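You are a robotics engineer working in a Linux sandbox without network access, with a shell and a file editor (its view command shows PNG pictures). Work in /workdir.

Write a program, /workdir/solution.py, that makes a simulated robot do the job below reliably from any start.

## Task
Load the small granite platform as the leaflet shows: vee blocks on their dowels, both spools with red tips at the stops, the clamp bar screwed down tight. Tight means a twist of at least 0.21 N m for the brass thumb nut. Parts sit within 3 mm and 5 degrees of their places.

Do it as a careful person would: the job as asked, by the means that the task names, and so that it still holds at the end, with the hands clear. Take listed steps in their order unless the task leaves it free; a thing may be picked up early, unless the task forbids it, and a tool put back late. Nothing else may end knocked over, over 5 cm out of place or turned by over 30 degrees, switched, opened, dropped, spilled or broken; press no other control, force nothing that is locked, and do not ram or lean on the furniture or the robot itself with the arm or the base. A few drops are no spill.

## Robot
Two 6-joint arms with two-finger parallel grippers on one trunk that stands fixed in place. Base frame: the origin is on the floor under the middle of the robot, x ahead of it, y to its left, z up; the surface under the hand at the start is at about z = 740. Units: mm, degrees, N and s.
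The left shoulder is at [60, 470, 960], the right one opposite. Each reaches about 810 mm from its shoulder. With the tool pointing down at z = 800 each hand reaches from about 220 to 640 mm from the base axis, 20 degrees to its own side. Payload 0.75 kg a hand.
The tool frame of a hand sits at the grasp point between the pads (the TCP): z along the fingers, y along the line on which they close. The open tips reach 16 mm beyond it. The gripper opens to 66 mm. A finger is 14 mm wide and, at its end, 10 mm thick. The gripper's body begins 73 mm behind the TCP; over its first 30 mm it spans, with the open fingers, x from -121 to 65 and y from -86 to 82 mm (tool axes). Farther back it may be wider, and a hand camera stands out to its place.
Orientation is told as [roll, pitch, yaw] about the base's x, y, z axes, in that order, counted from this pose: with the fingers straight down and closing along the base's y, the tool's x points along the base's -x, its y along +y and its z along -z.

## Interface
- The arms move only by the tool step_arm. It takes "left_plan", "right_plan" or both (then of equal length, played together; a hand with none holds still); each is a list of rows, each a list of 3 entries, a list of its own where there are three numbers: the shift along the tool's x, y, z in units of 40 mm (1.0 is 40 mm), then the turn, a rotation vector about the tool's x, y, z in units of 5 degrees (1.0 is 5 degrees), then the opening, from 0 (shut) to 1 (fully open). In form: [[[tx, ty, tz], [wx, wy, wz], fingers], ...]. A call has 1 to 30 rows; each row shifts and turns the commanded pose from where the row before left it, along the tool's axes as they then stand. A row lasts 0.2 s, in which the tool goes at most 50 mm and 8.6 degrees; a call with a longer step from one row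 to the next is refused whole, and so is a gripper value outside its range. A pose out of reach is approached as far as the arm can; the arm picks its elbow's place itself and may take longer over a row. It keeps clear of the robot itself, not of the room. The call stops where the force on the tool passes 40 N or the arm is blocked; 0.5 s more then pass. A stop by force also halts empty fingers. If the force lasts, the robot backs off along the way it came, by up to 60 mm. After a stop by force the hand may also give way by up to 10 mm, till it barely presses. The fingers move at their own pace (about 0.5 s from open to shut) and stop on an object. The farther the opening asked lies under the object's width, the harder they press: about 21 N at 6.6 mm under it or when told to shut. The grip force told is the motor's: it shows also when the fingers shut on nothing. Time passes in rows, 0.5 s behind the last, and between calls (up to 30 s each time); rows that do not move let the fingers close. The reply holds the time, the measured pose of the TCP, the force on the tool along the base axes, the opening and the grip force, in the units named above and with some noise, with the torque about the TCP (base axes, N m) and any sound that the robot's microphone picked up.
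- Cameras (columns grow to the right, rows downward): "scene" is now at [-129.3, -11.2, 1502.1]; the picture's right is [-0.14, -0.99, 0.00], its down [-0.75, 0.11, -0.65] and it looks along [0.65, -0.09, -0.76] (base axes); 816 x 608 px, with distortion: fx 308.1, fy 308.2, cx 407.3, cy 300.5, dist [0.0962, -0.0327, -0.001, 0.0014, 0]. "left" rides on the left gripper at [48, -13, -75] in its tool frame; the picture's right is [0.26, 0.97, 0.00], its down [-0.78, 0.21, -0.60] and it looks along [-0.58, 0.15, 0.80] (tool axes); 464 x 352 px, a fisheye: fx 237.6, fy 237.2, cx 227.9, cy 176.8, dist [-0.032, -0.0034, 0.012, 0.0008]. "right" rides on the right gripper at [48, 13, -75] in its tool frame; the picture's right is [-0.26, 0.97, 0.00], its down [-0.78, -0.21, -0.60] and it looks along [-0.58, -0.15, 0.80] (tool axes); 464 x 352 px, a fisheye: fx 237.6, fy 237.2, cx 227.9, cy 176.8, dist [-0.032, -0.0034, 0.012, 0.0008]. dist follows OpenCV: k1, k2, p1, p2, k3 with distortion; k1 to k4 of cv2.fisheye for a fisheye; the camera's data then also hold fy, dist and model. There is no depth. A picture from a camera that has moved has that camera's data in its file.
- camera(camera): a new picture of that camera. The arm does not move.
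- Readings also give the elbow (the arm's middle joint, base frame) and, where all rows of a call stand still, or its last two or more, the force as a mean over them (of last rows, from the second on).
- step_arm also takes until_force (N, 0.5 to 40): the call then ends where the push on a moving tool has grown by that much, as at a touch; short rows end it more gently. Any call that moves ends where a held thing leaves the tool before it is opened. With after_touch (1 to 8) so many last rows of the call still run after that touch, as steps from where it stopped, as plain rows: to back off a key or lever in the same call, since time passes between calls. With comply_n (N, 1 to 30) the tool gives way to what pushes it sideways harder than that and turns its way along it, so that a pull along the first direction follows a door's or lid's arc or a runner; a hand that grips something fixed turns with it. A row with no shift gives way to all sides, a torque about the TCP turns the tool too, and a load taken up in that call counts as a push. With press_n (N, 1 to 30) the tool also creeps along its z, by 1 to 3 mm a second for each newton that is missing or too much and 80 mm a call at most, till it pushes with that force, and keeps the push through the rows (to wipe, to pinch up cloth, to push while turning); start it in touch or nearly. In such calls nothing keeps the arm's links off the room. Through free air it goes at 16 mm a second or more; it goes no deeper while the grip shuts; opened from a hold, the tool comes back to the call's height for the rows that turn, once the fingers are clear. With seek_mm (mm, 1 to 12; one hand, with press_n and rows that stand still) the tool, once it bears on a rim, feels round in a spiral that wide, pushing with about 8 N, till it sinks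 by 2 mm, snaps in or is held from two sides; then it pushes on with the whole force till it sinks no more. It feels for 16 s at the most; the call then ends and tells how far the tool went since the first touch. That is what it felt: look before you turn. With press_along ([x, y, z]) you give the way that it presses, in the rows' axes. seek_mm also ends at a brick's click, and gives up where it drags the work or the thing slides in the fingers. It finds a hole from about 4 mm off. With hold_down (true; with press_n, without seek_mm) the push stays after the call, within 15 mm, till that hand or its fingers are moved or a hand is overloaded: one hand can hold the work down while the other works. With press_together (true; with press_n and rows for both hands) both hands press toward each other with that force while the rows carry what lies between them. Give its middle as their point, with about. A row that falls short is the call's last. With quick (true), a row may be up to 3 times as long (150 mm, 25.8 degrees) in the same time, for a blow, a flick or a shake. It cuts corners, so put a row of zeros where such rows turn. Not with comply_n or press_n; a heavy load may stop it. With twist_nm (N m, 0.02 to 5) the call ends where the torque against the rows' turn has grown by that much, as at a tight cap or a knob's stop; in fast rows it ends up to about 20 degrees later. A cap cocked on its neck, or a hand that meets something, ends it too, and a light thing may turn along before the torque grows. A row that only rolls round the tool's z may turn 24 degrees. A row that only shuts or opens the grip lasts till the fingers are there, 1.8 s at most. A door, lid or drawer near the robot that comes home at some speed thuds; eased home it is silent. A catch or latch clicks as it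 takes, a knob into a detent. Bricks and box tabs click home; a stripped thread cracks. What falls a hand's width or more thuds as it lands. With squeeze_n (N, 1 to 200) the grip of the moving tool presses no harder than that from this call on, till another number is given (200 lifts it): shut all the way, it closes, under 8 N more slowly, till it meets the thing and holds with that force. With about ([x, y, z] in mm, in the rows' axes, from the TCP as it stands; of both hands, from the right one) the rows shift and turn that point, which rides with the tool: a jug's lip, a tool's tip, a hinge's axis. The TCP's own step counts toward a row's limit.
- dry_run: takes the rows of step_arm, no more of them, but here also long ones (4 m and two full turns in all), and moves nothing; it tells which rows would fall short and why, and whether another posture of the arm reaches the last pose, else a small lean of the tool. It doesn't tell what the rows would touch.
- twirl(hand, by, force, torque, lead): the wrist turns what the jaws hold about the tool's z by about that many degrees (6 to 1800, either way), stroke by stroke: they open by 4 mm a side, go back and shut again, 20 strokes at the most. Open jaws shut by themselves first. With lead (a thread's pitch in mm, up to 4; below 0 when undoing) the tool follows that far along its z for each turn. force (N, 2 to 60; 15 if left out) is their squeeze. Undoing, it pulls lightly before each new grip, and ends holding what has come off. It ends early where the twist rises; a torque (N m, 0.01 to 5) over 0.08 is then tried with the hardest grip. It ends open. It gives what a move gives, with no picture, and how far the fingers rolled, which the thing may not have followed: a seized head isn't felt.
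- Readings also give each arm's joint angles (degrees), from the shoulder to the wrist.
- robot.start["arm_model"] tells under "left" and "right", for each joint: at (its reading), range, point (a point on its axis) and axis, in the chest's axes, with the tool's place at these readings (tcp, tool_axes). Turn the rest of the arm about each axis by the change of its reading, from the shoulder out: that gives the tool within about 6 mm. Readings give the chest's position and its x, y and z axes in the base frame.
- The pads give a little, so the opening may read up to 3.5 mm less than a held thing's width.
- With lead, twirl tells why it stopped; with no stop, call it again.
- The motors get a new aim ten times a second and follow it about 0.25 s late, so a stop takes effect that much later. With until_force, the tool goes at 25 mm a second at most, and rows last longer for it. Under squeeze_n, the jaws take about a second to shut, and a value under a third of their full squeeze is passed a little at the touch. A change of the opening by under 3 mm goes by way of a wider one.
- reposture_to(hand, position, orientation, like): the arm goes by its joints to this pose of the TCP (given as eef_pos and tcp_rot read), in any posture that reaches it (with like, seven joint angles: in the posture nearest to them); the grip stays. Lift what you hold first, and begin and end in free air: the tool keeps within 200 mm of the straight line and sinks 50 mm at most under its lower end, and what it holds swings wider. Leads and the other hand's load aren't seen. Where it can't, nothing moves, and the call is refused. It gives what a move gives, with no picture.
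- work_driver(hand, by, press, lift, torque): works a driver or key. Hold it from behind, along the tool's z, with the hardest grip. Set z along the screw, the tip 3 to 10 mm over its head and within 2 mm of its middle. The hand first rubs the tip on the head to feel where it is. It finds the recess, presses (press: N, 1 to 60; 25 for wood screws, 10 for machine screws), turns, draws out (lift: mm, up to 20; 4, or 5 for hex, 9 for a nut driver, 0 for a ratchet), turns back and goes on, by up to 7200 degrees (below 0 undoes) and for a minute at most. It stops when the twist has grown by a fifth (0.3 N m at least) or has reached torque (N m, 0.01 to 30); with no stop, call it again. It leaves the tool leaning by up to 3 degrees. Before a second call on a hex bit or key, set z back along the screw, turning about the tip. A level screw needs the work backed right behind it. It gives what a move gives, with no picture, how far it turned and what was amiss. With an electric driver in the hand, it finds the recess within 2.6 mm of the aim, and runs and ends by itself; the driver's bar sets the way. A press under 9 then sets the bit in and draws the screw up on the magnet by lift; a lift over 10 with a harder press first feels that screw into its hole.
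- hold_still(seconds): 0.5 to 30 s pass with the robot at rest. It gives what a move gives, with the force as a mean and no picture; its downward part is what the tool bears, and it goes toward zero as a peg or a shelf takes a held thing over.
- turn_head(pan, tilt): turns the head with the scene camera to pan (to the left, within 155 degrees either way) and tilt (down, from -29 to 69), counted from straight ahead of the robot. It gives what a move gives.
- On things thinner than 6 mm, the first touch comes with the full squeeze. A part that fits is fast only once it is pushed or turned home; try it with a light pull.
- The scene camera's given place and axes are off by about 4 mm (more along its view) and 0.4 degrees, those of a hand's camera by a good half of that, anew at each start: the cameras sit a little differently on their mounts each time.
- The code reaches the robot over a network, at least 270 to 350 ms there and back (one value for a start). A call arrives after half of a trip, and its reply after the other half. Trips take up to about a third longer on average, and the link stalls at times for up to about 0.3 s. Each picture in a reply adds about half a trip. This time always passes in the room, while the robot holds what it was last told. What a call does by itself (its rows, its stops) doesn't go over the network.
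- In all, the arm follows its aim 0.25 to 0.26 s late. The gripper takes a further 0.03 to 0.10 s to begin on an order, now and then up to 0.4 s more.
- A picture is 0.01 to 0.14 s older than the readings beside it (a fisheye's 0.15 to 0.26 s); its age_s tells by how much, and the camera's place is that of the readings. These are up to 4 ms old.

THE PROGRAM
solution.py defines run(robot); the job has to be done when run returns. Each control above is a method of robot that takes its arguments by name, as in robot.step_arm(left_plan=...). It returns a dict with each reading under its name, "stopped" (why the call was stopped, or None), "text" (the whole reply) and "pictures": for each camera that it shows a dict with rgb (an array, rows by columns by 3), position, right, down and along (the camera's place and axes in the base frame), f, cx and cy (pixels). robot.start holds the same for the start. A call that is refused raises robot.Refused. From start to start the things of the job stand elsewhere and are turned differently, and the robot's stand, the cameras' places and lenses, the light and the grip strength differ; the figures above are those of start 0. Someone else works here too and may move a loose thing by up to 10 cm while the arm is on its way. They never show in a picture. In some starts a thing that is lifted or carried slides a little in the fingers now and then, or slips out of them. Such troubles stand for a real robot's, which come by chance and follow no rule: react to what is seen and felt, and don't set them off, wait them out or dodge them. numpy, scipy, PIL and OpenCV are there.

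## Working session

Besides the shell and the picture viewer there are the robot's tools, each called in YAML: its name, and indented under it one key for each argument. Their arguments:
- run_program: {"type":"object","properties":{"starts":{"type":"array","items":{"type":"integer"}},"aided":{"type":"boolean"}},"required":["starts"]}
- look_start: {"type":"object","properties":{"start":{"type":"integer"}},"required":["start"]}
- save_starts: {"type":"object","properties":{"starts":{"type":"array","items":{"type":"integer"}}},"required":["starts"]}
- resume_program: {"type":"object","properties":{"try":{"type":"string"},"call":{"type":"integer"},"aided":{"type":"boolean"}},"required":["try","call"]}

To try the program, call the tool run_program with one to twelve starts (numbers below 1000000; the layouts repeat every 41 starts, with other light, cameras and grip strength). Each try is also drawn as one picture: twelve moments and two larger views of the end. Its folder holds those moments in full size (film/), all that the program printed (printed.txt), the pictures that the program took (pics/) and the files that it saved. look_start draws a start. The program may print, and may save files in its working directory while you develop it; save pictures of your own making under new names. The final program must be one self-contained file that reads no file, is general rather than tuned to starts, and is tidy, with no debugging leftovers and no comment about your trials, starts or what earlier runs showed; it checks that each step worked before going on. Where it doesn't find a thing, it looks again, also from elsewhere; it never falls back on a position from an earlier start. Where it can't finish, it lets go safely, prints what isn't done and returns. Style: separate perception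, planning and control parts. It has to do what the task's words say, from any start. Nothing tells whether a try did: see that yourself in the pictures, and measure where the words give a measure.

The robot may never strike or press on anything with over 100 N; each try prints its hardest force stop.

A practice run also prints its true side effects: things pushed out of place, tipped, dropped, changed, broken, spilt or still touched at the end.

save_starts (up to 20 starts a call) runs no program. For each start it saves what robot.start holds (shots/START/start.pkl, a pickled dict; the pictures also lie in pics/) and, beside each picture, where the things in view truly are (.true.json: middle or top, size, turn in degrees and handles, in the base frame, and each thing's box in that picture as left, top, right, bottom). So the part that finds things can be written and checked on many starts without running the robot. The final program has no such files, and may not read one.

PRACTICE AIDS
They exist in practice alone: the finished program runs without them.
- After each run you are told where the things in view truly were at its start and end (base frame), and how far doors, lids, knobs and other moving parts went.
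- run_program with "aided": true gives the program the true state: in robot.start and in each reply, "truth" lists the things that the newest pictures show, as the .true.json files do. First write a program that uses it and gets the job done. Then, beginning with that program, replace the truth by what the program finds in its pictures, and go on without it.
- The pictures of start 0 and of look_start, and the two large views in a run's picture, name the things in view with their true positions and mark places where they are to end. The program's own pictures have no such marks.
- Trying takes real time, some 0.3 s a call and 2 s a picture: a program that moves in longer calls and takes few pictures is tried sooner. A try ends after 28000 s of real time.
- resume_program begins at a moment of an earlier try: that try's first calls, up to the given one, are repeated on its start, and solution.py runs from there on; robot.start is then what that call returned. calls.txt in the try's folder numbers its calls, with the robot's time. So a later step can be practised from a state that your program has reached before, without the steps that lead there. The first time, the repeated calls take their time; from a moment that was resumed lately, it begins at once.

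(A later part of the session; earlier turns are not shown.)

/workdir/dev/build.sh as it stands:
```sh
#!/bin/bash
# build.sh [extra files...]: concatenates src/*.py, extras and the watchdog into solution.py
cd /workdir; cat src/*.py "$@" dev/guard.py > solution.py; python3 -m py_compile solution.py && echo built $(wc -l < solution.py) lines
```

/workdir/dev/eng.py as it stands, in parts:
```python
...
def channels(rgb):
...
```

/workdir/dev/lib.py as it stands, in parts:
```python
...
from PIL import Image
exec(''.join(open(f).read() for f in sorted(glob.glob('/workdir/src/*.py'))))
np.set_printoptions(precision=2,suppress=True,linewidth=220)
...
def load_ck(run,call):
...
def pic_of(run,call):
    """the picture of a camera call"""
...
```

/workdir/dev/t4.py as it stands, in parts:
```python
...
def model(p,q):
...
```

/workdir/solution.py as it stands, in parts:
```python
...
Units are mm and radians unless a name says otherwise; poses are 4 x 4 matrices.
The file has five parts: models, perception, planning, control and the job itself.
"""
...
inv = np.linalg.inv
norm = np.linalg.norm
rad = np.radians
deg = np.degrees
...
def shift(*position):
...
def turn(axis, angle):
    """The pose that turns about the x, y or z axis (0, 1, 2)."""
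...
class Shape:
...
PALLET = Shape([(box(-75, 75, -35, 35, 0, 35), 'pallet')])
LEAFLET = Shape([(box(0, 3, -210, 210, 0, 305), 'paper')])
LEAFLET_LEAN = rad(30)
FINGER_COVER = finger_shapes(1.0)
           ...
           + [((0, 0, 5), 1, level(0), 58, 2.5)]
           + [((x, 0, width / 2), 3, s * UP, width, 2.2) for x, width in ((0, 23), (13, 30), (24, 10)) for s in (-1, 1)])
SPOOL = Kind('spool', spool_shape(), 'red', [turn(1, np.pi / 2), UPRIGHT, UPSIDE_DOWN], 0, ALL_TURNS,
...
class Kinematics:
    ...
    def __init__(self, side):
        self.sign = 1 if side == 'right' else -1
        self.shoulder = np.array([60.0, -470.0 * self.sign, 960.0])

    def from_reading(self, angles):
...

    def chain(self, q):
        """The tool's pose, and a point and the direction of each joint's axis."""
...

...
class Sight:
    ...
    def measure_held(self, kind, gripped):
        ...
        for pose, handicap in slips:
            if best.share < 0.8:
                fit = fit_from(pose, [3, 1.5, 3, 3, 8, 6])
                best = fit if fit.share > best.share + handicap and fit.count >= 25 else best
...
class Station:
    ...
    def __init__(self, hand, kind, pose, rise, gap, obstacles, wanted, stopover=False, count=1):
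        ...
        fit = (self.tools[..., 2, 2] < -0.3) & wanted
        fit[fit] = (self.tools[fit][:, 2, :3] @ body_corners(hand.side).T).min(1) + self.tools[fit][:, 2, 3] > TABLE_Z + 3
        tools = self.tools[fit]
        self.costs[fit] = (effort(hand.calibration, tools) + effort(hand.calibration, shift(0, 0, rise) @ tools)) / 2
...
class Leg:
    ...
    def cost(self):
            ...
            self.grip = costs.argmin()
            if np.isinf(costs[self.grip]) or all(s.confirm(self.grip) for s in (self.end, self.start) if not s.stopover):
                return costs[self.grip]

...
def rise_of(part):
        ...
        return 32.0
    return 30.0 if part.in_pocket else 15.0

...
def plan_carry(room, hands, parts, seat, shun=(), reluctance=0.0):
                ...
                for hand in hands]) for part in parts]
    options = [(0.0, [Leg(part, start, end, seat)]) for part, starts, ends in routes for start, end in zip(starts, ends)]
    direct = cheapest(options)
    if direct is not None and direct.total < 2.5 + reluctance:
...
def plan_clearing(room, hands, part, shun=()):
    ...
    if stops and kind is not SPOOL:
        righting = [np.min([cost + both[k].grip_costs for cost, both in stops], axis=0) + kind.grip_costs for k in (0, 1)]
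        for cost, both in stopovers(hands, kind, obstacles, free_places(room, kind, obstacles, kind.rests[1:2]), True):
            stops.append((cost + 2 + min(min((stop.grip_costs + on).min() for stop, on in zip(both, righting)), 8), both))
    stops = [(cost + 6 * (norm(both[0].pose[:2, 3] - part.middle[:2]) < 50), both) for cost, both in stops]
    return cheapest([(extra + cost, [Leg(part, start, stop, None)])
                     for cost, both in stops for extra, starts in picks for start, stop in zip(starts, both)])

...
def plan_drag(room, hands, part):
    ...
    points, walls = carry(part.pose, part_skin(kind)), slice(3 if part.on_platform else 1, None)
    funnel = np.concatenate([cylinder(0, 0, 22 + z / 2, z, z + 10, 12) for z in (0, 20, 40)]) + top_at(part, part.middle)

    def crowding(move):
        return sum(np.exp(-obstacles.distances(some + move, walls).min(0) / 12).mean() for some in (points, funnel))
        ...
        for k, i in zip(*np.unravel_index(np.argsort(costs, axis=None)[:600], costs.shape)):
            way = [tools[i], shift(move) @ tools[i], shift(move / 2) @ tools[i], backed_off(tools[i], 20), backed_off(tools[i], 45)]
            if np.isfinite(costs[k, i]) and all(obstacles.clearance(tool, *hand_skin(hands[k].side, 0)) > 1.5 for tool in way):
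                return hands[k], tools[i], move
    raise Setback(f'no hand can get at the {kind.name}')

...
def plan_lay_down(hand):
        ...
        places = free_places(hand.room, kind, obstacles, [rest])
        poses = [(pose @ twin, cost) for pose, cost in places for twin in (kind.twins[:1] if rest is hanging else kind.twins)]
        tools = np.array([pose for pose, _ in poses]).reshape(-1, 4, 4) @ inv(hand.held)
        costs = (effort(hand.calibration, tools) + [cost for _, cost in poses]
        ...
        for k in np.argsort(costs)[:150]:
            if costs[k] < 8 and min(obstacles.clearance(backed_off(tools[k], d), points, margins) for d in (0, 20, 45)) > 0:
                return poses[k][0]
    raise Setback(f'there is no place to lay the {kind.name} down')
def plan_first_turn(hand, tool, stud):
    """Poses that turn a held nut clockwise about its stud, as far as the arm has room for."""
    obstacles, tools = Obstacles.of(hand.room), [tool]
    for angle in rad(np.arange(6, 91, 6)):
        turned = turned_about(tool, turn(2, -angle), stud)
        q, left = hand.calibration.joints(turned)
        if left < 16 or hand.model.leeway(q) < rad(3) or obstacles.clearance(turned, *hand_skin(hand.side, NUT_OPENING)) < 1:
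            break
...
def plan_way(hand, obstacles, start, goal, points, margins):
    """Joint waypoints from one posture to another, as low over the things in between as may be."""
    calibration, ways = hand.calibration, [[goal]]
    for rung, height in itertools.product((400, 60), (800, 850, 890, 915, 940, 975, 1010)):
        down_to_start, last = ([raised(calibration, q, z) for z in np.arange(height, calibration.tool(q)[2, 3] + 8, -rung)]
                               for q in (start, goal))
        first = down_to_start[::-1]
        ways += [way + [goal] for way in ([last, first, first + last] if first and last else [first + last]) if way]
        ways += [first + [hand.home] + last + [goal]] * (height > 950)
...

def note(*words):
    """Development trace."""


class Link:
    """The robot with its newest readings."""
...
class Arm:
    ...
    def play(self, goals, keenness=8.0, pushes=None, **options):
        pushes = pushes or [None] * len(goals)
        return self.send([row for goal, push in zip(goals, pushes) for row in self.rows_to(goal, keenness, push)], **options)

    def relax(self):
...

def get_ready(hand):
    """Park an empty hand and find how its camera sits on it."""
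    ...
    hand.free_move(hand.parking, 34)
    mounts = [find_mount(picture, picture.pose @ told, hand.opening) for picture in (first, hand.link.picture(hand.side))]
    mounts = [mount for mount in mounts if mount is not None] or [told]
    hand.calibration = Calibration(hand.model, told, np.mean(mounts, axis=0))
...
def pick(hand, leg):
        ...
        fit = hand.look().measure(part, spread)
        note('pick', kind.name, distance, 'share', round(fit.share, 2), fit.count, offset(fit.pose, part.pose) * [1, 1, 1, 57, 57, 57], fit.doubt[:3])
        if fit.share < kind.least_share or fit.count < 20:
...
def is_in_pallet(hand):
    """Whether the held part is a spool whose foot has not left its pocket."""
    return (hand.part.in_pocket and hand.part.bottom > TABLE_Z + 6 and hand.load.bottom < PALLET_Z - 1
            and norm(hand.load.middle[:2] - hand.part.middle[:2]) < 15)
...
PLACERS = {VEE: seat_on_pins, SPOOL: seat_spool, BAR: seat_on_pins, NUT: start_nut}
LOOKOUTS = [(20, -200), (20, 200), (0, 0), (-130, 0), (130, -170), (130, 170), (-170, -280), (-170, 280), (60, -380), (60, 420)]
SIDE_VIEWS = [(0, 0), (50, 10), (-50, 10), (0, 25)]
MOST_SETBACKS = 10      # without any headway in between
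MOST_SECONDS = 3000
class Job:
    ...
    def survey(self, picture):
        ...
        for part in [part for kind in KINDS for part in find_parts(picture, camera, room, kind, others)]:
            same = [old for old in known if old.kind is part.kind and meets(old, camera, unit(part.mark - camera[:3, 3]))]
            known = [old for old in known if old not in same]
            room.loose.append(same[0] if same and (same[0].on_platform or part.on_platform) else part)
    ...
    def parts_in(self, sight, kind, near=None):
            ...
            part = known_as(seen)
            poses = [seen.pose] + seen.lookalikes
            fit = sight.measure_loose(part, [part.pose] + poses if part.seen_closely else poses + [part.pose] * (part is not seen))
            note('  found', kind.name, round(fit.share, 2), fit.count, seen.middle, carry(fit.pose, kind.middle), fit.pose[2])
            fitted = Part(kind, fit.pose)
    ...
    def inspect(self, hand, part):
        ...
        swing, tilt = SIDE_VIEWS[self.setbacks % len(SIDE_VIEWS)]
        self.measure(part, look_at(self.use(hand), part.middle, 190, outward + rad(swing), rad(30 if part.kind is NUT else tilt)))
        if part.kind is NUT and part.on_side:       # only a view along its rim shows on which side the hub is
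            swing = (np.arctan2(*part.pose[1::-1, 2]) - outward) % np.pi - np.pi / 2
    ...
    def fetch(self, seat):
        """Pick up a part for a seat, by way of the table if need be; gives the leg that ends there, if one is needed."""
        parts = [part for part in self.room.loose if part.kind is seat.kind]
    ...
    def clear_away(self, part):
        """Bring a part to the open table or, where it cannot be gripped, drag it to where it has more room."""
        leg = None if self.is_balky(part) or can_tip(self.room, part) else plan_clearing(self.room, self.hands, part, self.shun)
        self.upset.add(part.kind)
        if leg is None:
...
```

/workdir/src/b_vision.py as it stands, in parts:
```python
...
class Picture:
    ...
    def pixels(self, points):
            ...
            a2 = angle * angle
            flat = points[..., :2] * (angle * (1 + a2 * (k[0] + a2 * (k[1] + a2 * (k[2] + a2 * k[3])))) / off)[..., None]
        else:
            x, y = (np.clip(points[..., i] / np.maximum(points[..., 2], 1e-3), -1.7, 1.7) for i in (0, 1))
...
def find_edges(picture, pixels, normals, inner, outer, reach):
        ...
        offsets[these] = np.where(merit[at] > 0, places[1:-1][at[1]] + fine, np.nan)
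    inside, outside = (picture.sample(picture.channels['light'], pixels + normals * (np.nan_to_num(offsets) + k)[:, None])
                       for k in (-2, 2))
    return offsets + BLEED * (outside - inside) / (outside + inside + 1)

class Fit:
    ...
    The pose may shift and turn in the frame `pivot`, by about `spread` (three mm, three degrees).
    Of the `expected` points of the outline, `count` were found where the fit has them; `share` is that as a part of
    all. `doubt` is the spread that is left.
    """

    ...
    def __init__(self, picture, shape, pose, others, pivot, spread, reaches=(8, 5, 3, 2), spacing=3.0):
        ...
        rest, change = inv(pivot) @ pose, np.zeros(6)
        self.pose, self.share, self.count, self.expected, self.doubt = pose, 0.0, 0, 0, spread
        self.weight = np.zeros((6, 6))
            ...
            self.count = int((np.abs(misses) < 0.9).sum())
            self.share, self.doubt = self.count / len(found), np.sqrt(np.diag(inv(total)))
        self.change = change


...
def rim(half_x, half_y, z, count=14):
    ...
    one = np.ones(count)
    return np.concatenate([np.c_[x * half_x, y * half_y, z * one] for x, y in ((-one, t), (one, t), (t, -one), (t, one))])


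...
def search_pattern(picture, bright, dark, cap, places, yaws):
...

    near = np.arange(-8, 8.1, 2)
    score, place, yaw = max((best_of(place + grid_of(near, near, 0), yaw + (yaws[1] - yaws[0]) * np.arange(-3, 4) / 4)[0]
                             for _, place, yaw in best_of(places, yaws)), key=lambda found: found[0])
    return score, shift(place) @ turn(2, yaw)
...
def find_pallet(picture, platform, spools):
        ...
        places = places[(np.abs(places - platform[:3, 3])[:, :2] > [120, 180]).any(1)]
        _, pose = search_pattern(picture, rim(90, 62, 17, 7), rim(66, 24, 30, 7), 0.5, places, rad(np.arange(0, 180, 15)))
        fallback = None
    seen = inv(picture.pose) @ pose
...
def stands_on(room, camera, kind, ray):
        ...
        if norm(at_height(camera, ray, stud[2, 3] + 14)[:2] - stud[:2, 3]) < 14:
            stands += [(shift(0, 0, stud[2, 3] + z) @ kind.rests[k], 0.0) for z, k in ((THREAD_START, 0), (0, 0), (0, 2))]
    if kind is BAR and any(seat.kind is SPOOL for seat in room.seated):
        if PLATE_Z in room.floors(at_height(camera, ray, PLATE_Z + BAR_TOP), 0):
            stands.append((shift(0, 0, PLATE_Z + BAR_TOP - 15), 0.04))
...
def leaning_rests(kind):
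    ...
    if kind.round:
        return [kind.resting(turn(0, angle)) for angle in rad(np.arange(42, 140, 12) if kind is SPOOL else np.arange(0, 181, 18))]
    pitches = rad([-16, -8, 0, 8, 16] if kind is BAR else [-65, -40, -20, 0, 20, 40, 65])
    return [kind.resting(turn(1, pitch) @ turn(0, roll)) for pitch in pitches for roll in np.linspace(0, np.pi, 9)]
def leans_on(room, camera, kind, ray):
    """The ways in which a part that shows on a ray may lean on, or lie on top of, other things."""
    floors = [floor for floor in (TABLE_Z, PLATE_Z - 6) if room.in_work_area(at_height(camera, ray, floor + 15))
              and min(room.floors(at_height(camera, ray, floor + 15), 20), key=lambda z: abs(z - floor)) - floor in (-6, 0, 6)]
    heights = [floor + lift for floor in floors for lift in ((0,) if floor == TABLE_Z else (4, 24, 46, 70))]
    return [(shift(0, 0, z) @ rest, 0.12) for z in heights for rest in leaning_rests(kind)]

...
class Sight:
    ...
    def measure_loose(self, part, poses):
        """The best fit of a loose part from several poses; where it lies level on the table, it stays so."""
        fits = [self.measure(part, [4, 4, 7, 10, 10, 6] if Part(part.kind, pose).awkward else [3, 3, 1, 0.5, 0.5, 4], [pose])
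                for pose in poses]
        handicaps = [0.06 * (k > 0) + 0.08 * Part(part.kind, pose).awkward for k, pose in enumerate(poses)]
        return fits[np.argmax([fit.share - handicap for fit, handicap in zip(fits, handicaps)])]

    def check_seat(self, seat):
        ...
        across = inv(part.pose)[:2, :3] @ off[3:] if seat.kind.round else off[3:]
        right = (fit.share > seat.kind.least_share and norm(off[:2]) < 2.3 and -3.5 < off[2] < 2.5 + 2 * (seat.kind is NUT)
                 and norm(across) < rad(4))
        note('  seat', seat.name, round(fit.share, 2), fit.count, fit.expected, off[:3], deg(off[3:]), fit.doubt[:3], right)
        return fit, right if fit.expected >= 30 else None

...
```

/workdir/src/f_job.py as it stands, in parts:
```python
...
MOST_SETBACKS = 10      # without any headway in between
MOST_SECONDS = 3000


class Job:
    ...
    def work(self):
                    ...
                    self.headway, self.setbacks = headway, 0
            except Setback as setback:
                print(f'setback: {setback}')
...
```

```bash
cd /workdir && cat > /tmp/e2.py <<'EOF'
import sys; sys.path.insert(0,'dev'); from ed import *
sub(V,"""            if best.share < 0.8:
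                fit = fit_from(pose,""","""            if best.share < (0.62 if kind is SPOOL else 0.8):
                fit = fit_from(pose,""")
sub(P,"return 30.0 if part.in_pocket else 15.0","return 38.0 if part.in_pocket else 15.0")
sub(S,"hand.load.bottom < PALLET_Z - 1","hand.load.bottom < PALLET_Z + 1")
EOF
python3 /tmp/e2.py
cat > dev/final.py <<'EOF'
"""writes the tidy solution.py: src without the trace"""
import ast,glob,re
s=''.join(open(f).read() for f in sorted(glob.glob('/workdir/src/*.py')))
s=s.replace('''def note(*words):
    """Development trace."""


''','')
L=s.split('\n');drop=set()
for n in ast.walk(ast.parse(s)):
    if isinstance(n,ast.Expr) and isinstance(n.value,ast.Call) and getattr(n.value.func,'id','')=='note':
        drop|=set(range(n.lineno-1,n.end_lineno))
s='\n'.join(l for i,l in enumerate(L) if i not in drop)
t=ast.parse(s);assert 'note(' not in s
open('/workdir/solution.py','w').write(s)
for i,l in enumerate(s.split('\n')):
    if len(l)>120: print('long',i+1,len(l),l.strip()[:60])
names=[n.id for n in ast.walk(t) if isinstance(n,ast.Name) and isinstance(n.ctx,ast.Load)]+[n.attr for n in ast.walk(t) if isinstance(n,ast.Attribute) and isinstance(n.ctx,ast.Load)]
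for n in ast.walk(t):
    if isinstance(n,(ast.FunctionDef,ast.ClassDef)) and n.name not in names and not n.name.startswith('__') and n.name!='run': print('unused def',n.name)
    if isinstance(n,ast.Attribute) and isinstance(n.ctx,ast.Store) and n.attr not in names: print('unused attr',n.attr,n.lineno)
    if isinstance(n,ast.FunctionDef):
        loads={m.id for m in ast.walk(n) if isinstance(m,ast.Name) and isinstance(m.ctx,ast.Load)}
        for m in ast.walk(n):
            if isinstance(m,ast.Name) and isinstance(m.ctx,ast.Store) and m.id not in loads and m.id!='_': print('unused local',n.name,m.id)
            if isinstance(m,ast.arg) and m.arg not in loads and m.arg not in('self','cls'): print('unused arg',n.name,m.arg)
for n in t.body:
    if isinstance(n,ast.Assign):
        for m in ast.walk(n):
            if isinstance(m,ast.Name) and isinstance(m.ctx,ast.Store) and m.id not in names: print('unused global',m.id)
import builtins
g={};exec(compile(s,'solution.py','exec'),g)
stores={m.id for m in ast.walk(t) if isinstance(m,ast.Name) and isinstance(m.ctx,ast.Store)}|{m.arg for m in ast.walk(t) if isinstance(m,ast.arg)}|{m.name for m in ast.walk(t) if isinstance(m,(ast.FunctionDef,ast.ExceptHandler))}
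for m in ast.walk(t):
    if isinstance(m,ast.Name) and isinstance(m.ctx,ast.Load) and m.id not in g and m.id not in stores and not hasattr(builtins,m.id): print('undefined',m.id,m.lineno)
print('final',len(s.split('\n')),'lines')
EOF
python3 dev/final.py
```

```text
long 269 121 + [((x, 0, width / 2), 3, s * UP, width, 2.2) for x, width i
long 517 121 flat = points[..., :2] * (angle * (1 + a2 * (k[0] + a2 * (k[
long 637 122 inside, outside = (picture.sample(picture.channels['light'],
long 693 122 return np.concatenate([np.c_[x * half_x, y * half_y, z * one
long 714 121 score, place, yaw = max((best_of(place + grid_of(near, near,
long 750 122 _, pose = search_pattern(picture, rim(90, 62, 17, 7), rim(66
long 879 122 stands += [(shift(0, 0, stud[2, 3] + z) @ kind.rests[k], 0.0
long 890 130 return [kind.resting(turn(0, angle)) for angle in rad(np.ara
long 898 127 and min(room.floors(at_height(camera, ray, floor + 15), 20),
long 1035 125 fits = [self.measure(part, [4, 4, 7, 10, 10, 6] if Part(part
long 1046 123 right = (fit.share > seat.kind.least_share and norm(off[:2])
long 1196 122 fit[fit] = (self.tools[fit][:, 2, :3] @ body_corners(hand.si
long 1237 121 if np.isinf(costs[self.grip]) or all(s.confirm(self.grip) fo
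long 1306 121 options = [(0.0, [Leg(part, start, end, seat)]) for part, st
long 1326 122 righting = [np.min([cost + both[k].grip_costs for cost, both
long 1328 122 stops.append((cost + 2 + min(min((stop.grip_costs + on).min(
long 1345 121 funnel = np.concatenate([cylinder(0, 0, 22 + z / 2, z, z + 1
long 1368 132 way = [tools[i], shift(move) @ tools[i], shift(move / 2) @ t
long 1369 127 if np.isfinite(costs[k, i]) and all(obstacles.clearance(tool
long 1389 126 poses = [(pose @ twin, cost) for pose, cost in places for tw
long 1394 124 if costs[k] < 8 and min(obstacles.clearance(backed_off(tools
long 1405 125 if left < 16 or hand.model.leeway(q) < rad(3) or obstacles.c
long 1523 123 down_to_start, last = ([raised(calibration, q, z) for z in n
long 1636 125 return self.send([row for goal, push in zip(goals, pushes) f
long 1764 122 mounts = [find_mount(picture, picture.pose @ told, hand.open
long 2180 128 LOOKOUTS = [(20, -200), (20, 200), (0, 0), (-130, 0), (130, 
long 2228 122 same = [old for old in known if old.kind is part.kind and me
long 2247 131 fit = sight.measure_loose(part, [part.pose] + poses if part.
long 2260 130 self.measure(part, look_at(self.use(hand), part.middle, 190,
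long 2338 121 """Pick up a part for a seat, by way of the table if need be
long 2391 128 leg = None if self.is_balky(part) or can_tip(self.room, part
unused def from_reading
unused attr doubt 655
unused attr doubt 680
unused global LEAFLET
final 2504 lines
```

```bash
cd /workdir && cat > /tmp/e3.py <<'EOF'
import sys; sys.path.insert(0,'dev'); from ed import *
cut(G,"    def from_reading","    def chain","")
sub(G,"""        self.sign = 1 if side == 'right' else -1
        self.shoulder = np.array([60.0, -470.0 * self.sign, 960.0])
""","""        self.shoulder = np.array([60.0, 470.0 * SIDES[side], 960.0])
""")
sub(G,"LEAFLET = Shape([(box(0, 3, -210, 210, 0, 305), 'paper')])\n","")
sub(G,"""           + [((x, 0, width / 2), 3, s * UP, width, 2.2) for x, width in ((0, 23), (13, 30), (24, 10)) for s in (-1, 1)])""",
"""           + [((x, 0, width / 2), 3, s * UP, width, 2.2)
              for x, width in ((0, 23), (13, 30), (24, 10)) for s in (-1, 1)])""")
sub(V,"""            flat = points[..., :2] * (angle * (1 + a2 * (k[0] + a2 * (k[1] + a2 * (k[2] + a2 * k[3])))) / off)[..., None]
""","""            gain = 1 + a2 * (k[0] + a2 * (k[1] + a2 * (k[2] + a2 * k[3])))
            flat = points[..., :2] * (angle * gain / off)[..., None]
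""")
sub(V,"""    inside, outside = (picture.sample(picture.channels['light'], pixels + normals * (np.nan_to_num(offsets) + k)[:, None])
                       for k in (-2, 2))
""","""    edges = pixels + normals * np.nan_to_num(offsets)[:, None]
    inside, outside = (picture.sample(picture.channels['light'], edges + k * normals) for k in (-2, 2))
""")
sub(V,"""    return np.concatenate([np.c_[x * half_x, y * half_y, z * one] for x, y in ((-one, t), (one, t), (t, -one), (t, one))])
""","""    sides = (-one, t), (one, t), (t, -one), (t, one)
    return np.concatenate([np.c_[x * half_x, y * half_y, z * one] for x, y in sides])
""")
sub(V,"""    near = np.arange(-8, 8.1, 2)
    score, place, yaw = max((best_of(place + grid_of(near, near, 0), yaw + (yaws[1] - yaws[0]) * np.arange(-3, 4) / 4)[0]
""","""    near, turns = np.arange(-8, 8.1, 2), (yaws[1] - yaws[0]) * np.arange(-3, 4) / 4
    score, place, yaw = max((best_of(place + grid_of(near, near, 0), yaw + turns)[0]
""")
sub(V,"""        _, pose = search_pattern(picture, rim(90, 62, 17, 7), rim(66, 24, 30, 7), 0.5, places, rad(np.arange(0, 180, 15)))
""","""        yaws = rad(np.arange(0, 180, 15))
        _, pose = search_pattern(picture, rim(90, 62, 17, 7), rim(66, 24, 30, 7), 0.5, places, yaws)
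""")
sub(V,"""            stands += [(shift(0, 0, stud[2, 3] + z) @ kind.rests[k], 0.0) for z, k in ((THREAD_START, 0), (0, 0), (0, 2))]
""","""            stands += [(shift(0, 0, stud[2, 3] + z) @ kind.rests[k], 0.0)
                       for z, k in ((THREAD_START, 0), (0, 0), (0, 2))]
""")
sub(V,"""        return [kind.resting(turn(0, angle)) for angle in rad(np.arange(42, 140, 12) if kind is SPOOL else np.arange(0, 181, 18))]
""","""        angles = np.arange(42, 140, 12) if kind is SPOOL else np.arange(0, 181, 18)
        return [kind.resting(turn(0, angle)) for angle in rad(angles)]
""")
cut(V,"    floors = [floor for floor in (TABLE_Z, PLATE_Z - 6) if","    return [(shift(0, 0, z) @ rest, 0.12)","""    heights = []
    for floor, lifts in ((TABLE_Z, [0]), (PLATE_Z - 6, [4, 24, 46, 70])):
        spot = at_height(camera, ray, floor + 15)
        if room.in_work_area(spot) and any(abs(z - floor) < 7 for z in room.floors(spot, 20)):
            heights += [floor + lift for lift in lifts]
""")
sub(V,"""        fits = [self.measure(part, [4, 4, 7, 10, 10, 6] if Part(part.kind, pose).awkward else [3, 3, 1, 0.5, 0.5, 4], [pose])
                for pose in poses]
        handicaps = [0.06 * (k > 0) + 0.08 * Part(part.kind, pose).awkward for k, pose in enumerate(poses)]
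""","""        awkward = [Part(part.kind, pose).awkward for pose in poses]
        fits = [self.measure(part, [4, 4, 7, 10, 10, 6] if free else [3, 3, 1, 0.5, 0.5, 4], [pose])
                for pose, free in zip(poses, awkward)]
        handicaps = [0.06 * (k > 0) + 0.08 * free for k, free in enumerate(awkward)]
""")
sub(V,"""        right = (fit.share > seat.kind.least_share and norm(off[:2]) < 2.3 and -3.5 < off[2] < 2.5 + 2 * (seat.kind is NUT)
                 and norm(across) < rad(4))
        note('  seat', seat.name, round(fit.share, 2), fit.count, fit.expected, off[:3], deg(off[3:]), fit.doubt[:3], right)
""","""        right = (fit.share > seat.kind.least_share and norm(off[:2]) < 2.3 and norm(across) < rad(4)
                 and -3.5 < off[2] < 2.5 + 2 * (seat.kind is NUT))
        note('  seat', seat.name, round(fit.share, 2), fit.count, fit.expected, off[:3], deg(off[3:]), right)
""")
sub(V,"""share` is that as a part of
    all. `doubt` is the spread that is left.
""","""share` is that as a part of
    all. `weight` tells how firmly they fix each shift and turn.
""")
sub(V,"self.pose, self.share, self.count, self.expected, self.doubt = pose, 0.0, 0, 0, spread","self.pose, self.share, self.count, self.expected = pose, 0.0, 0, 0")
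sub(V,"""            self.share, self.doubt = self.count / len(found), np.sqrt(np.diag(inv(total)))
        self.change = change
""","""            self.share = self.count / len(found)
""")
sub(S,", fit.doubt[:3])",")")
sub(P,"""        fit[fit] = (self.tools[fit][:, 2, :3] @ body_corners(hand.side).T).min(1) + self.tools[fit][:, 2, 3] > TABLE_Z + 3
""","""        upward = self.tools[fit][:, 2]
        fit[fit] = (upward[:, :3] @ body_corners(hand.side).T).min(1) + upward[:, 3] > TABLE_Z + 3
""")
sub(P,"""            if np.isinf(costs[self.grip]) or all(s.confirm(self.grip) for s in (self.end, self.start) if not s.stopover):
""","""            fixed = [station for station in (self.end, self.start) if not station.stopover]
            if np.isinf(costs[self.grip]) or all(station.confirm(self.grip) for station in fixed):
""")
sub(P,"""    options = [(0.0, [Leg(part, start, end, seat)]) for part, starts, ends in routes for start, end in zip(starts, ends)]
""","""    options = [(0.0, [Leg(part, start, end, seat)])
               for part, starts, ends in routes for start, end in zip(starts, ends)]
""")
sub(P,"""        righting = [np.min([cost + both[k].grip_costs for cost, both in stops], axis=0) + kind.grip_costs for k in (0, 1)]
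        for cost, both in stopovers(hands, kind, obstacles, free_places(room, kind, obstacles, kind.rests[1:2]), True):
            stops.append((cost + 2 + min(min((stop.grip_costs + on).min() for stop, on in zip(both, righting)), 8), both))
""","""        righting = [np.min([cost + both[k].grip_costs for cost, both in stops], axis=0) + kind.grip_costs
                    for k in (0, 1)]
        for cost, both in stopovers(hands, kind, obstacles, free_places(room, kind, obstacles, kind.rests[1:2]), True):
            onward = min((stop.grip_costs + costs).min() for stop, costs in zip(both, righting))
            stops.append((cost + 2 + min(onward, 8), both))
""")
sub(P,"""    funnel = np.concatenate([cylinder(0, 0, 22 + z / 2, z, z + 10, 12) for z in (0, 20, 40)]) + top_at(part, part.middle)
""","""    funnel = np.concatenate([cylinder(0, 0, 22 + z / 2, z, z + 10, 12) for z in (0, 20, 40)])
    funnel += top_at(part, part.middle)
""")
sub(P,"""            way = [tools[i], shift(move) @ tools[i], shift(move / 2) @ tools[i], backed_off(tools[i], 20), backed_off(tools[i], 45)]
            if np.isfinite(costs[k, i]) and all(obstacles.clearance(tool, *hand_skin(hands[k].side, 0)) > 1.5 for tool in way):
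                return hands[k], tools[i], move
""","""            tool, shut = tools[i], hand_skin(hands[k].side, 0)
            way = [tool, shift(move) @ tool, shift(move / 2) @ tool, backed_off(tool, 20), backed_off(tool, 45)]
            if np.isfinite(costs[k, i]) and all(obstacles.clearance(pose, *shut) > 1.5 for pose in way):
                return hands[k], tool, move
""")
sub(P,"""        poses = [(pose @ twin, cost) for pose, cost in places for twin in (kind.twins[:1] if rest is hanging else kind.twins)]
""","""        twins = kind.twins[:1] if rest is hanging else kind.twins
        poses = [(pose @ twin, cost) for pose, cost in places for twin in twins]
""")
sub(P,"""            if costs[k] < 8 and min(obstacles.clearance(backed_off(tools[k], d), points, margins) for d in (0, 20, 45)) > 0:
""","""            way = [backed_off(tools[k], distance) for distance in (0, 20, 45)]
            if costs[k] < 8 and all(obstacles.clearance(tool, points, margins) > 0 for tool in way):
""")
sub(P,"""    obstacles, tools = Obstacles.of(hand.room), [tool]
""","""    obstacles, (points, margins), tools = Obstacles.of(hand.room), hand_skin(hand.side, NUT_OPENING), [tool]
""")
sub(P,"obstacles.clearance(turned, *hand_skin(hand.side, NUT_OPENING)) < 1","obstacles.clearance(turned, points, margins) < 1")
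sub(P,"""        down_to_start, last = ([raised(calibration, q, z) for z in np.arange(height, calibration.tool(q)[2, 3] + 8, -rung)]
                               for q in (start, goal))
        first = down_to_start[::-1]
""","""        first, last = ladder(start, height, rung)[::-1], ladder(goal, height, rung)
""")
sub(P,"""    calibration, ways = hand.calibration, [[goal]]
""","""    def ladder(q, height, rung):
        return [raised(calibration, q, z) for z in np.arange(height, calibration.tool(q)[2, 3] + 8, -rung)]

    calibration, ways = hand.calibration, [[goal]]
""")
sub(C,"""        return self.send([row for goal, push in zip(goals, pushes) for row in self.rows_to(goal, keenness, push)], **options)
""","""        rows = [row for goal, push in zip(goals, pushes) for row in self.rows_to(goal, keenness, push)]
        return self.send(rows, **options)
""")
sub(S,"""    mounts = [find_mount(picture, picture.pose @ told, hand.opening) for picture in (first, hand.link.picture(hand.side))]
""","""    pictures = first, hand.link.picture(hand.side)
    mounts = [find_mount(picture, picture.pose @ told, hand.opening) for picture in pictures]
""")
sub(J,"""LOOKOUTS = [(20, -200), (20, 200), (0, 0), (-130, 0), (130, -170), (130, 170), (-170, -280), (-170, 280), (60, -380), (60, 420)]
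SIDE_VIEWS = [(0, 0), (50, 10), (-50, 10), (0, 25)]
""","""# Where to look for a missing part, counted from the platform's middle
LOOKOUTS = [(20, -200), (20, 200), (0, 0), (-130, 0), (130, -170), (130, 170), (-170, -280), (-170, 280), (60, -380),
            (60, 420)]
SIDE_VIEWS = [(0, 0), (50, 10), (-50, 10), (0, 25)]     # swing and tilt in degrees
""")
sub(J,"""            same = [old for old in known if old.kind is part.kind and meets(old, camera, unit(part.mark - camera[:3, 3]))]
""","""            ray = unit(part.mark - camera[:3, 3])
            same = [old for old in known if old.kind is part.kind and meets(old, camera, ray)]
""")
sub(J,"""            poses = [seen.pose] + seen.lookalikes
            fit = sight.measure_loose(part, [part.pose] + poses if part.seen_closely else poses + [part.pose] * (part is not seen))
""","""            poses, earlier = [seen.pose] + seen.lookalikes, [part.pose] * (part is not seen)
            fit = sight.measure_loose(part, earlier + poses if part.seen_closely else poses + earlier)
""")
sub(J,"""        self.measure(part, look_at(self.use(hand), part.middle, 190, outward + rad(swing), rad(30 if part.kind is NUT else tilt)))
""","""        tilt = 30 if part.kind is NUT else tilt
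        self.measure(part, look_at(self.use(hand), part.middle, 190, outward + rad(swing), rad(tilt)))
""")
sub(J,"gives the leg that ends there, if one is needed.","gives the last leg, if one is needed.")
sub(J,"""        leg = None if self.is_balky(part) or can_tip(self.room, part) else plan_clearing(self.room, self.hands, part, self.shun)
""","""        to_drag = self.is_balky(part) or can_tip(self.room, part)
        leg = None if to_drag else plan_clearing(self.room, self.hands, part, self.shun)
""")
sub(S,'''def get_ready(hand):''','''# ---- skills: what one hand does, with its checks

def get_ready(hand):''')
sub(G,"The file has five parts: models, perception, planning, control and the job itself.","The file has five parts: models, perception, planning, control with the hands' skills, and the job itself.")
EOF
python3 /tmp/e3.py && python3 dev/final.py && grep -n "\.sign\b\|\.change\b" solution.py | grep -v np.sign; git diff --no-index --stat src_ctx9 src | tail -8; sed -n '/^def leans_on/,/^def is_borne/p' src_ctx9/b_vision.py src/b_vision.py
```

```text
final 2525 lines
def leans_on(room, camera, kind, ray):
    """The ways in which a part that shows on a ray may lean on, or lie on top of, other things."""
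    floors = [floor for floor in (TABLE_Z, PLATE_Z - 6) if room.in_work_area(at_height(camera, ray, floor + 15))
              and min(room.floors(at_height(camera, ray, floor + 15), 20), key=lambda z: abs(z - floor)) - floor in (-6, 0, 6)]
    heights = [floor + lift for floor in floors for lift in ((0,) if floor == TABLE_Z else (4, 24, 46, 70))]
    return [(shift(0, 0, z) @ rest, 0.12) for z in heights for rest in leaning_rests(kind)]


def is_borne(room, part):
def leans_on(room, camera, kind, ray):
    """The ways in which a part that shows on a ray may lean on, or lie on top of, other things."""
    heights = []
    for floor, lifts in ((TABLE_Z, [0]), (PLATE_Z - 6, [4, 24, 46, 70])):
        spot = at_height(camera, ray, floor + 15)
        if room.in_work_area(spot) and any(abs(z - floor) < 7 for z in room.floors(spot, 20)):
            heights += [floor + lift for lift in lifts]
    return [(shift(0, 0, z) @ rest, 0.12) for z in heights for rest in leaning_rests(kind)]


def is_borne(room, part):bash: git: command not found
```

```bash
cd /workdir && cat > /tmp/e4.py <<'EOF'
import sys; sys.path.insert(0,'dev'); from ed import *
sub(J,"""MOST_SECONDS = 3000
""","""MOST_SECONDS = 3000
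TROUBLES = (Setback, ValueError, IndexError, cv2.error)     # a poor picture may also end in a numerical error
""")
sub(J,"except Setback as setback:","except TROUBLES as setback:")
EOF
python3 /tmp/e4.py; python3 dev/final.py; cat > dev/t39.py <<'EOF'
exec(open('/workdir/dev/lib.py').read())
import traceback
def latest_ck(run,call):
    cs=sorted(int(f.split('_')[-1][:-4]) for f in glob.glob(f'/workdir/runs/{run}/ck_*.pkl'))
    return max(c for c in cs if c<=call)
class Mock:
    class Refused(Exception): pass
    def __init__(s,job,pic): s.job,s.pic,s.n=job,pic,0
    def step_arm(s,**a):
        s.n+=1;out={'stopped':None}
        for h in s.job.hands:
            if h.side+'_plan' in a:
                assert 1<=len(a[h.side+'_plan'])<=30
                for r in a[h.side+'_plan']:
                    assert norm(r[0])*40<=(150 if a.get('quick') else 50) and norm(r[1])*5<=(25.8 if a.get('quick') else 8.6),r
                p=h.model.pose(h.goal);o=a[h.side+'_plan'][-1][2]*66
                out.update({h.side+'_eef_pos':p[:3,3],h.side+'_tcp_rot':Rotation.from_matrix(p[:3,:3]*[-1,1,-1]).as_euler('xyz',degrees=True),h.side+'_opening':max(o,s.width),h.side+'_ft_torque':[0,0,.3]})
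        return out
def setup(run,call,piccall,width):
    job=load_ck(run,latest_ck(run,call));m=Mock(job,None);m.width=width;job.link.robot=m
    pic=pic_of(run,piccall)
    def picture(side):
        h=[h for h in job.hands if h.side==side][0]
        pic.pose=h.read_pose@inv(h.calibration.told);return pic
    job.link.picture=picture
    return job,m
def attempt(name,f):
    t=time.time()
    try: print(name,'->',f(),round(time.time()-t,1))
    except Setback as e: print(name,'setback',e,round(time.time()-t,1))
    except Exception: traceback.print_exc()
# nuts
job,m=setup('029_start51',530,529,29)
for seat in [s for s in job.room.seated if s.kind is NUT]:
    nut=job.room.seated[seat];hand,sweep=plan_strokes(job.room,job.hands,nut);tools=[nut.pose@g for g in sweep]
    hand.travel(hand.joints(backed_off(tools[0],45)));m.n=0
    attempt('stroke',lambda:stroke(hand,tools,1,0));attempt('tight',lambda:(gets_tight(hand,nut,tools),m.n))
    attempt('first',lambda:len(plan_first_turn(hand,tools[0],nut.pose[:3,3])))
# spool in the pocket
job,m=setup('029_start41',240,252,21)
seat=SEATS[5];parts=[p for p in job.room.loose if p.kind is SPOOL]
leg=plan_carry(job.room,job.hands,parts,seat);print(leg.hand.side,leg.grip//72,leg.grip%72*5,leg.total)
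hand=leg.hand;part=leg.part;g=SPOOL.grips[131]
hand.travel(hand.joints(backed_off(part.pose@g,45)));hand.follow(hand.joints(shift(0,0,27)@part.pose@g),5)
hand.held=hand.gripped=inv(g);hand.part=part;job.room.loose.remove(part);hand.close_on(22)
attempt('hold',lambda:check_hold(hand) and (hand.load.bottom,is_in_pallet(hand)))
attempt('free',lambda:(come_free(hand),hand.part,[p.middle for p in job.room.loose if p.kind is SPOOL]))
# held pose unknown
job,m=setup('029_start41',240,260,21)
hand=job.hands[1];part=[p for p in job.room.loose if p.kind is SPOOL][0]
hand.travel(hand.joints(backed_off(part.pose@g,45)));hand.follow(hand.joints(shift(0,0,60)@part.pose@g),5)
hand.held=hand.gripped=inv(g);hand.part=part;job.room.loose.remove(part);hand.close_on(22)
attempt('blind',lambda:(come_free(hand),hand.part,[p.middle for p in job.room.loose if p.kind is SPOOL]))
# spool standing on the table
for ck,call in ((273,275),(279,281),(285,287),(291,293)):
    job=load_ck('029_start41',ck);hand=job.hands[1];part=[p for p in job.room.loose if p.kind is SPOOL][0]
    s=Sight(pic_of('029_start41',call),hand.calibration,66,job.room)
    attempt('stand',lambda:(job.measure(part,s),part.middle,part.pose[2,2],len([p for p in job.room.loose if p.kind is SPOOL])))
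job=load_ck('029_start41',271)
for kind in (BAR,NUT):
    part=[p for p in job.room.loose if p.kind is kind][0]
    attempt('clearing',lambda:plan_clearing(job.room,job.hands,part).total);attempt('drag',lambda:plan_drag(job.room,job.hands,part)[2])
# threading
job,m=setup('029_start62',163,179,17.6)
hand=job.hands[0];part=[p for p in job.room.loose if p.kind is VEE][0];g=VEE.grips[2*72+64]
hand.held=hand.gripped=inv(g);hand.part=part;job.room.loose.remove(part);hand.close_on(18)
Sight.locate_hand=lambda s,lasting=True:True
seat=SEATS[3];pose=min((job.room.platform@seat.pose@t for t in VEE.twins),key=lambda p:effort(hand.calibration,p@g))
attempt('pins',lambda:seat_on_pins(hand,seat,pose).middle)
EOF
python3 dev/t39.py
```

```text
final 2526 lines
stroke -> False 0.2
tight -> (False, 109) 2.4
first -> 16 0.1
stroke -> False 0.1
tight -> (False, 108) 1.9
first -> 8 0.0
right 1 295 4.719605412629824Traceback (most recent call last):
  File "/workdir/dev/t39.py", line 44, in <module>
    hand.travel(hand.joints(backed_off(part.pose@g,45)));hand.follow(hand.joints(shift(0,0,27)@part.pose@g),5)
                ~~~~~~~~~~~^^^^^^^^^^^^^^^^^^^^^^^^^^^^
  File "<string>", line 1711, in joints
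Setback: a pose is out of the right hand's reach
```

```bash
cd /workdir && python3 - <<'EOF'
s=open('dev/t39.py').read()
s=s.replace("hand=leg.hand;part=leg.part;g=SPOOL.grips[131]","hand=leg.hand;part=leg.part;g=SPOOL.grips[131];P0=part.pose=leg.pose_at(leg.start)")
s=s.replace("hand=job.hands[1];part=[p for p in job.room.loose if p.kind is SPOOL][0]\nhand.travel","hand=job.hands[1];part=[p for p in job.room.loose if p.kind is SPOOL][0];part.pose=P0\nhand.travel")
open('dev/t39.py','w').write(s)
EOF
python3 dev/t39.py
```

```text
stroke -> False 0.2
tight -> (False, 109) 1.7
first -> 16 0.1
stroke -> False 0.1
tight -> (False, 108) 1.9
first -> 8 0.0
right 1 295 4.719605412629824
hold -> (np.float64(764.2520674303655), np.True_) 11.9
free -> (None, None, [array([ 369.13, -279.84,  738.  ])]) 23.8
blind -> (None, None, [array([ 345.13, -255.84,  738.  ])]) 11.8
stand -> (None, array([ 354.99, -272.68,  789.26]), np.float64(0.999999269172174), 1) 1.6
stand -> (None, array([ 354.84, -273.48,  789.35]), np.float64(0.9999601689637846), 1) 2.4
stand -> (None, array([ 354.76, -272.75,  789.4 ]), np.float64(0.9999023473355586), 1) 0.8
stand -> (None, array([ 355.32, -273.83,  789.29]), np.float64(0.9999936772246628), 1) 0.9
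clearing -> 0.613187064252135 19.9
drag -> [  7.5  -12.99   0.  ] 2.2
clearing -> 0.7055178207258007 9.7
drag -> [ 6.47 24.15  0.  ] 0.5
pins -> [464.35 -74.76 823.01] 26.3
```

```bash
cd /workdir && ps aux --sort=-%cpu | head -5; python3 dev/final.py; cp solution.py dev/final_A.py; grep -n "note\|trial\|start [0-9]" solution.py | head; sed -n '/^# ---- skills/,/^def look_at/p' solution.py
```

```text
USER       PID %CPU %MEM    VSZ   RSS TTY      STAT START   TIME COMMAND
root         1  0.7  0.3  69768 14812 ?        S<Ll Dec21   4:43 /process_api --firecracker-init --addr 0.0.0.0:2024 --max-ws-buffer-size 32768 --block-local-connections --log-vsock-port 5002 --control-vsock-port 5001 --listen-vsock-port 2024 --tcp-readiness-only --auth-required
root       811  0.7  0.0      0     0 ?        I    00:44   0:46 [kdamond.0]
root        48  0.1  0.0      0     0 ?        S    Dec21   1:06 [kswapd0]
final 2526 lines
# ---- skills: what one hand does, with its checks

def get_ready(hand):
    """Park an empty hand and find how its camera sits on it."""
    first = Picture(hand.link.robot.start['pictures'][hand.side])
    told = inv(first.pose) @ hand.start_pose
    hand.free_move(hand.parking, 34)
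    pictures = first, hand.link.picture(hand.side)
    mounts = [find_mount(picture, picture.pose @ told, hand.opening) for picture in pictures]
    mounts = [mount for mount in mounts if mount is not None] or [told]
    hand.calibration = Calibration(hand.model, told, np.mean(mounts, axis=0))


def look_at(hand, point, distance, heading=None, tilt=0.0):
```

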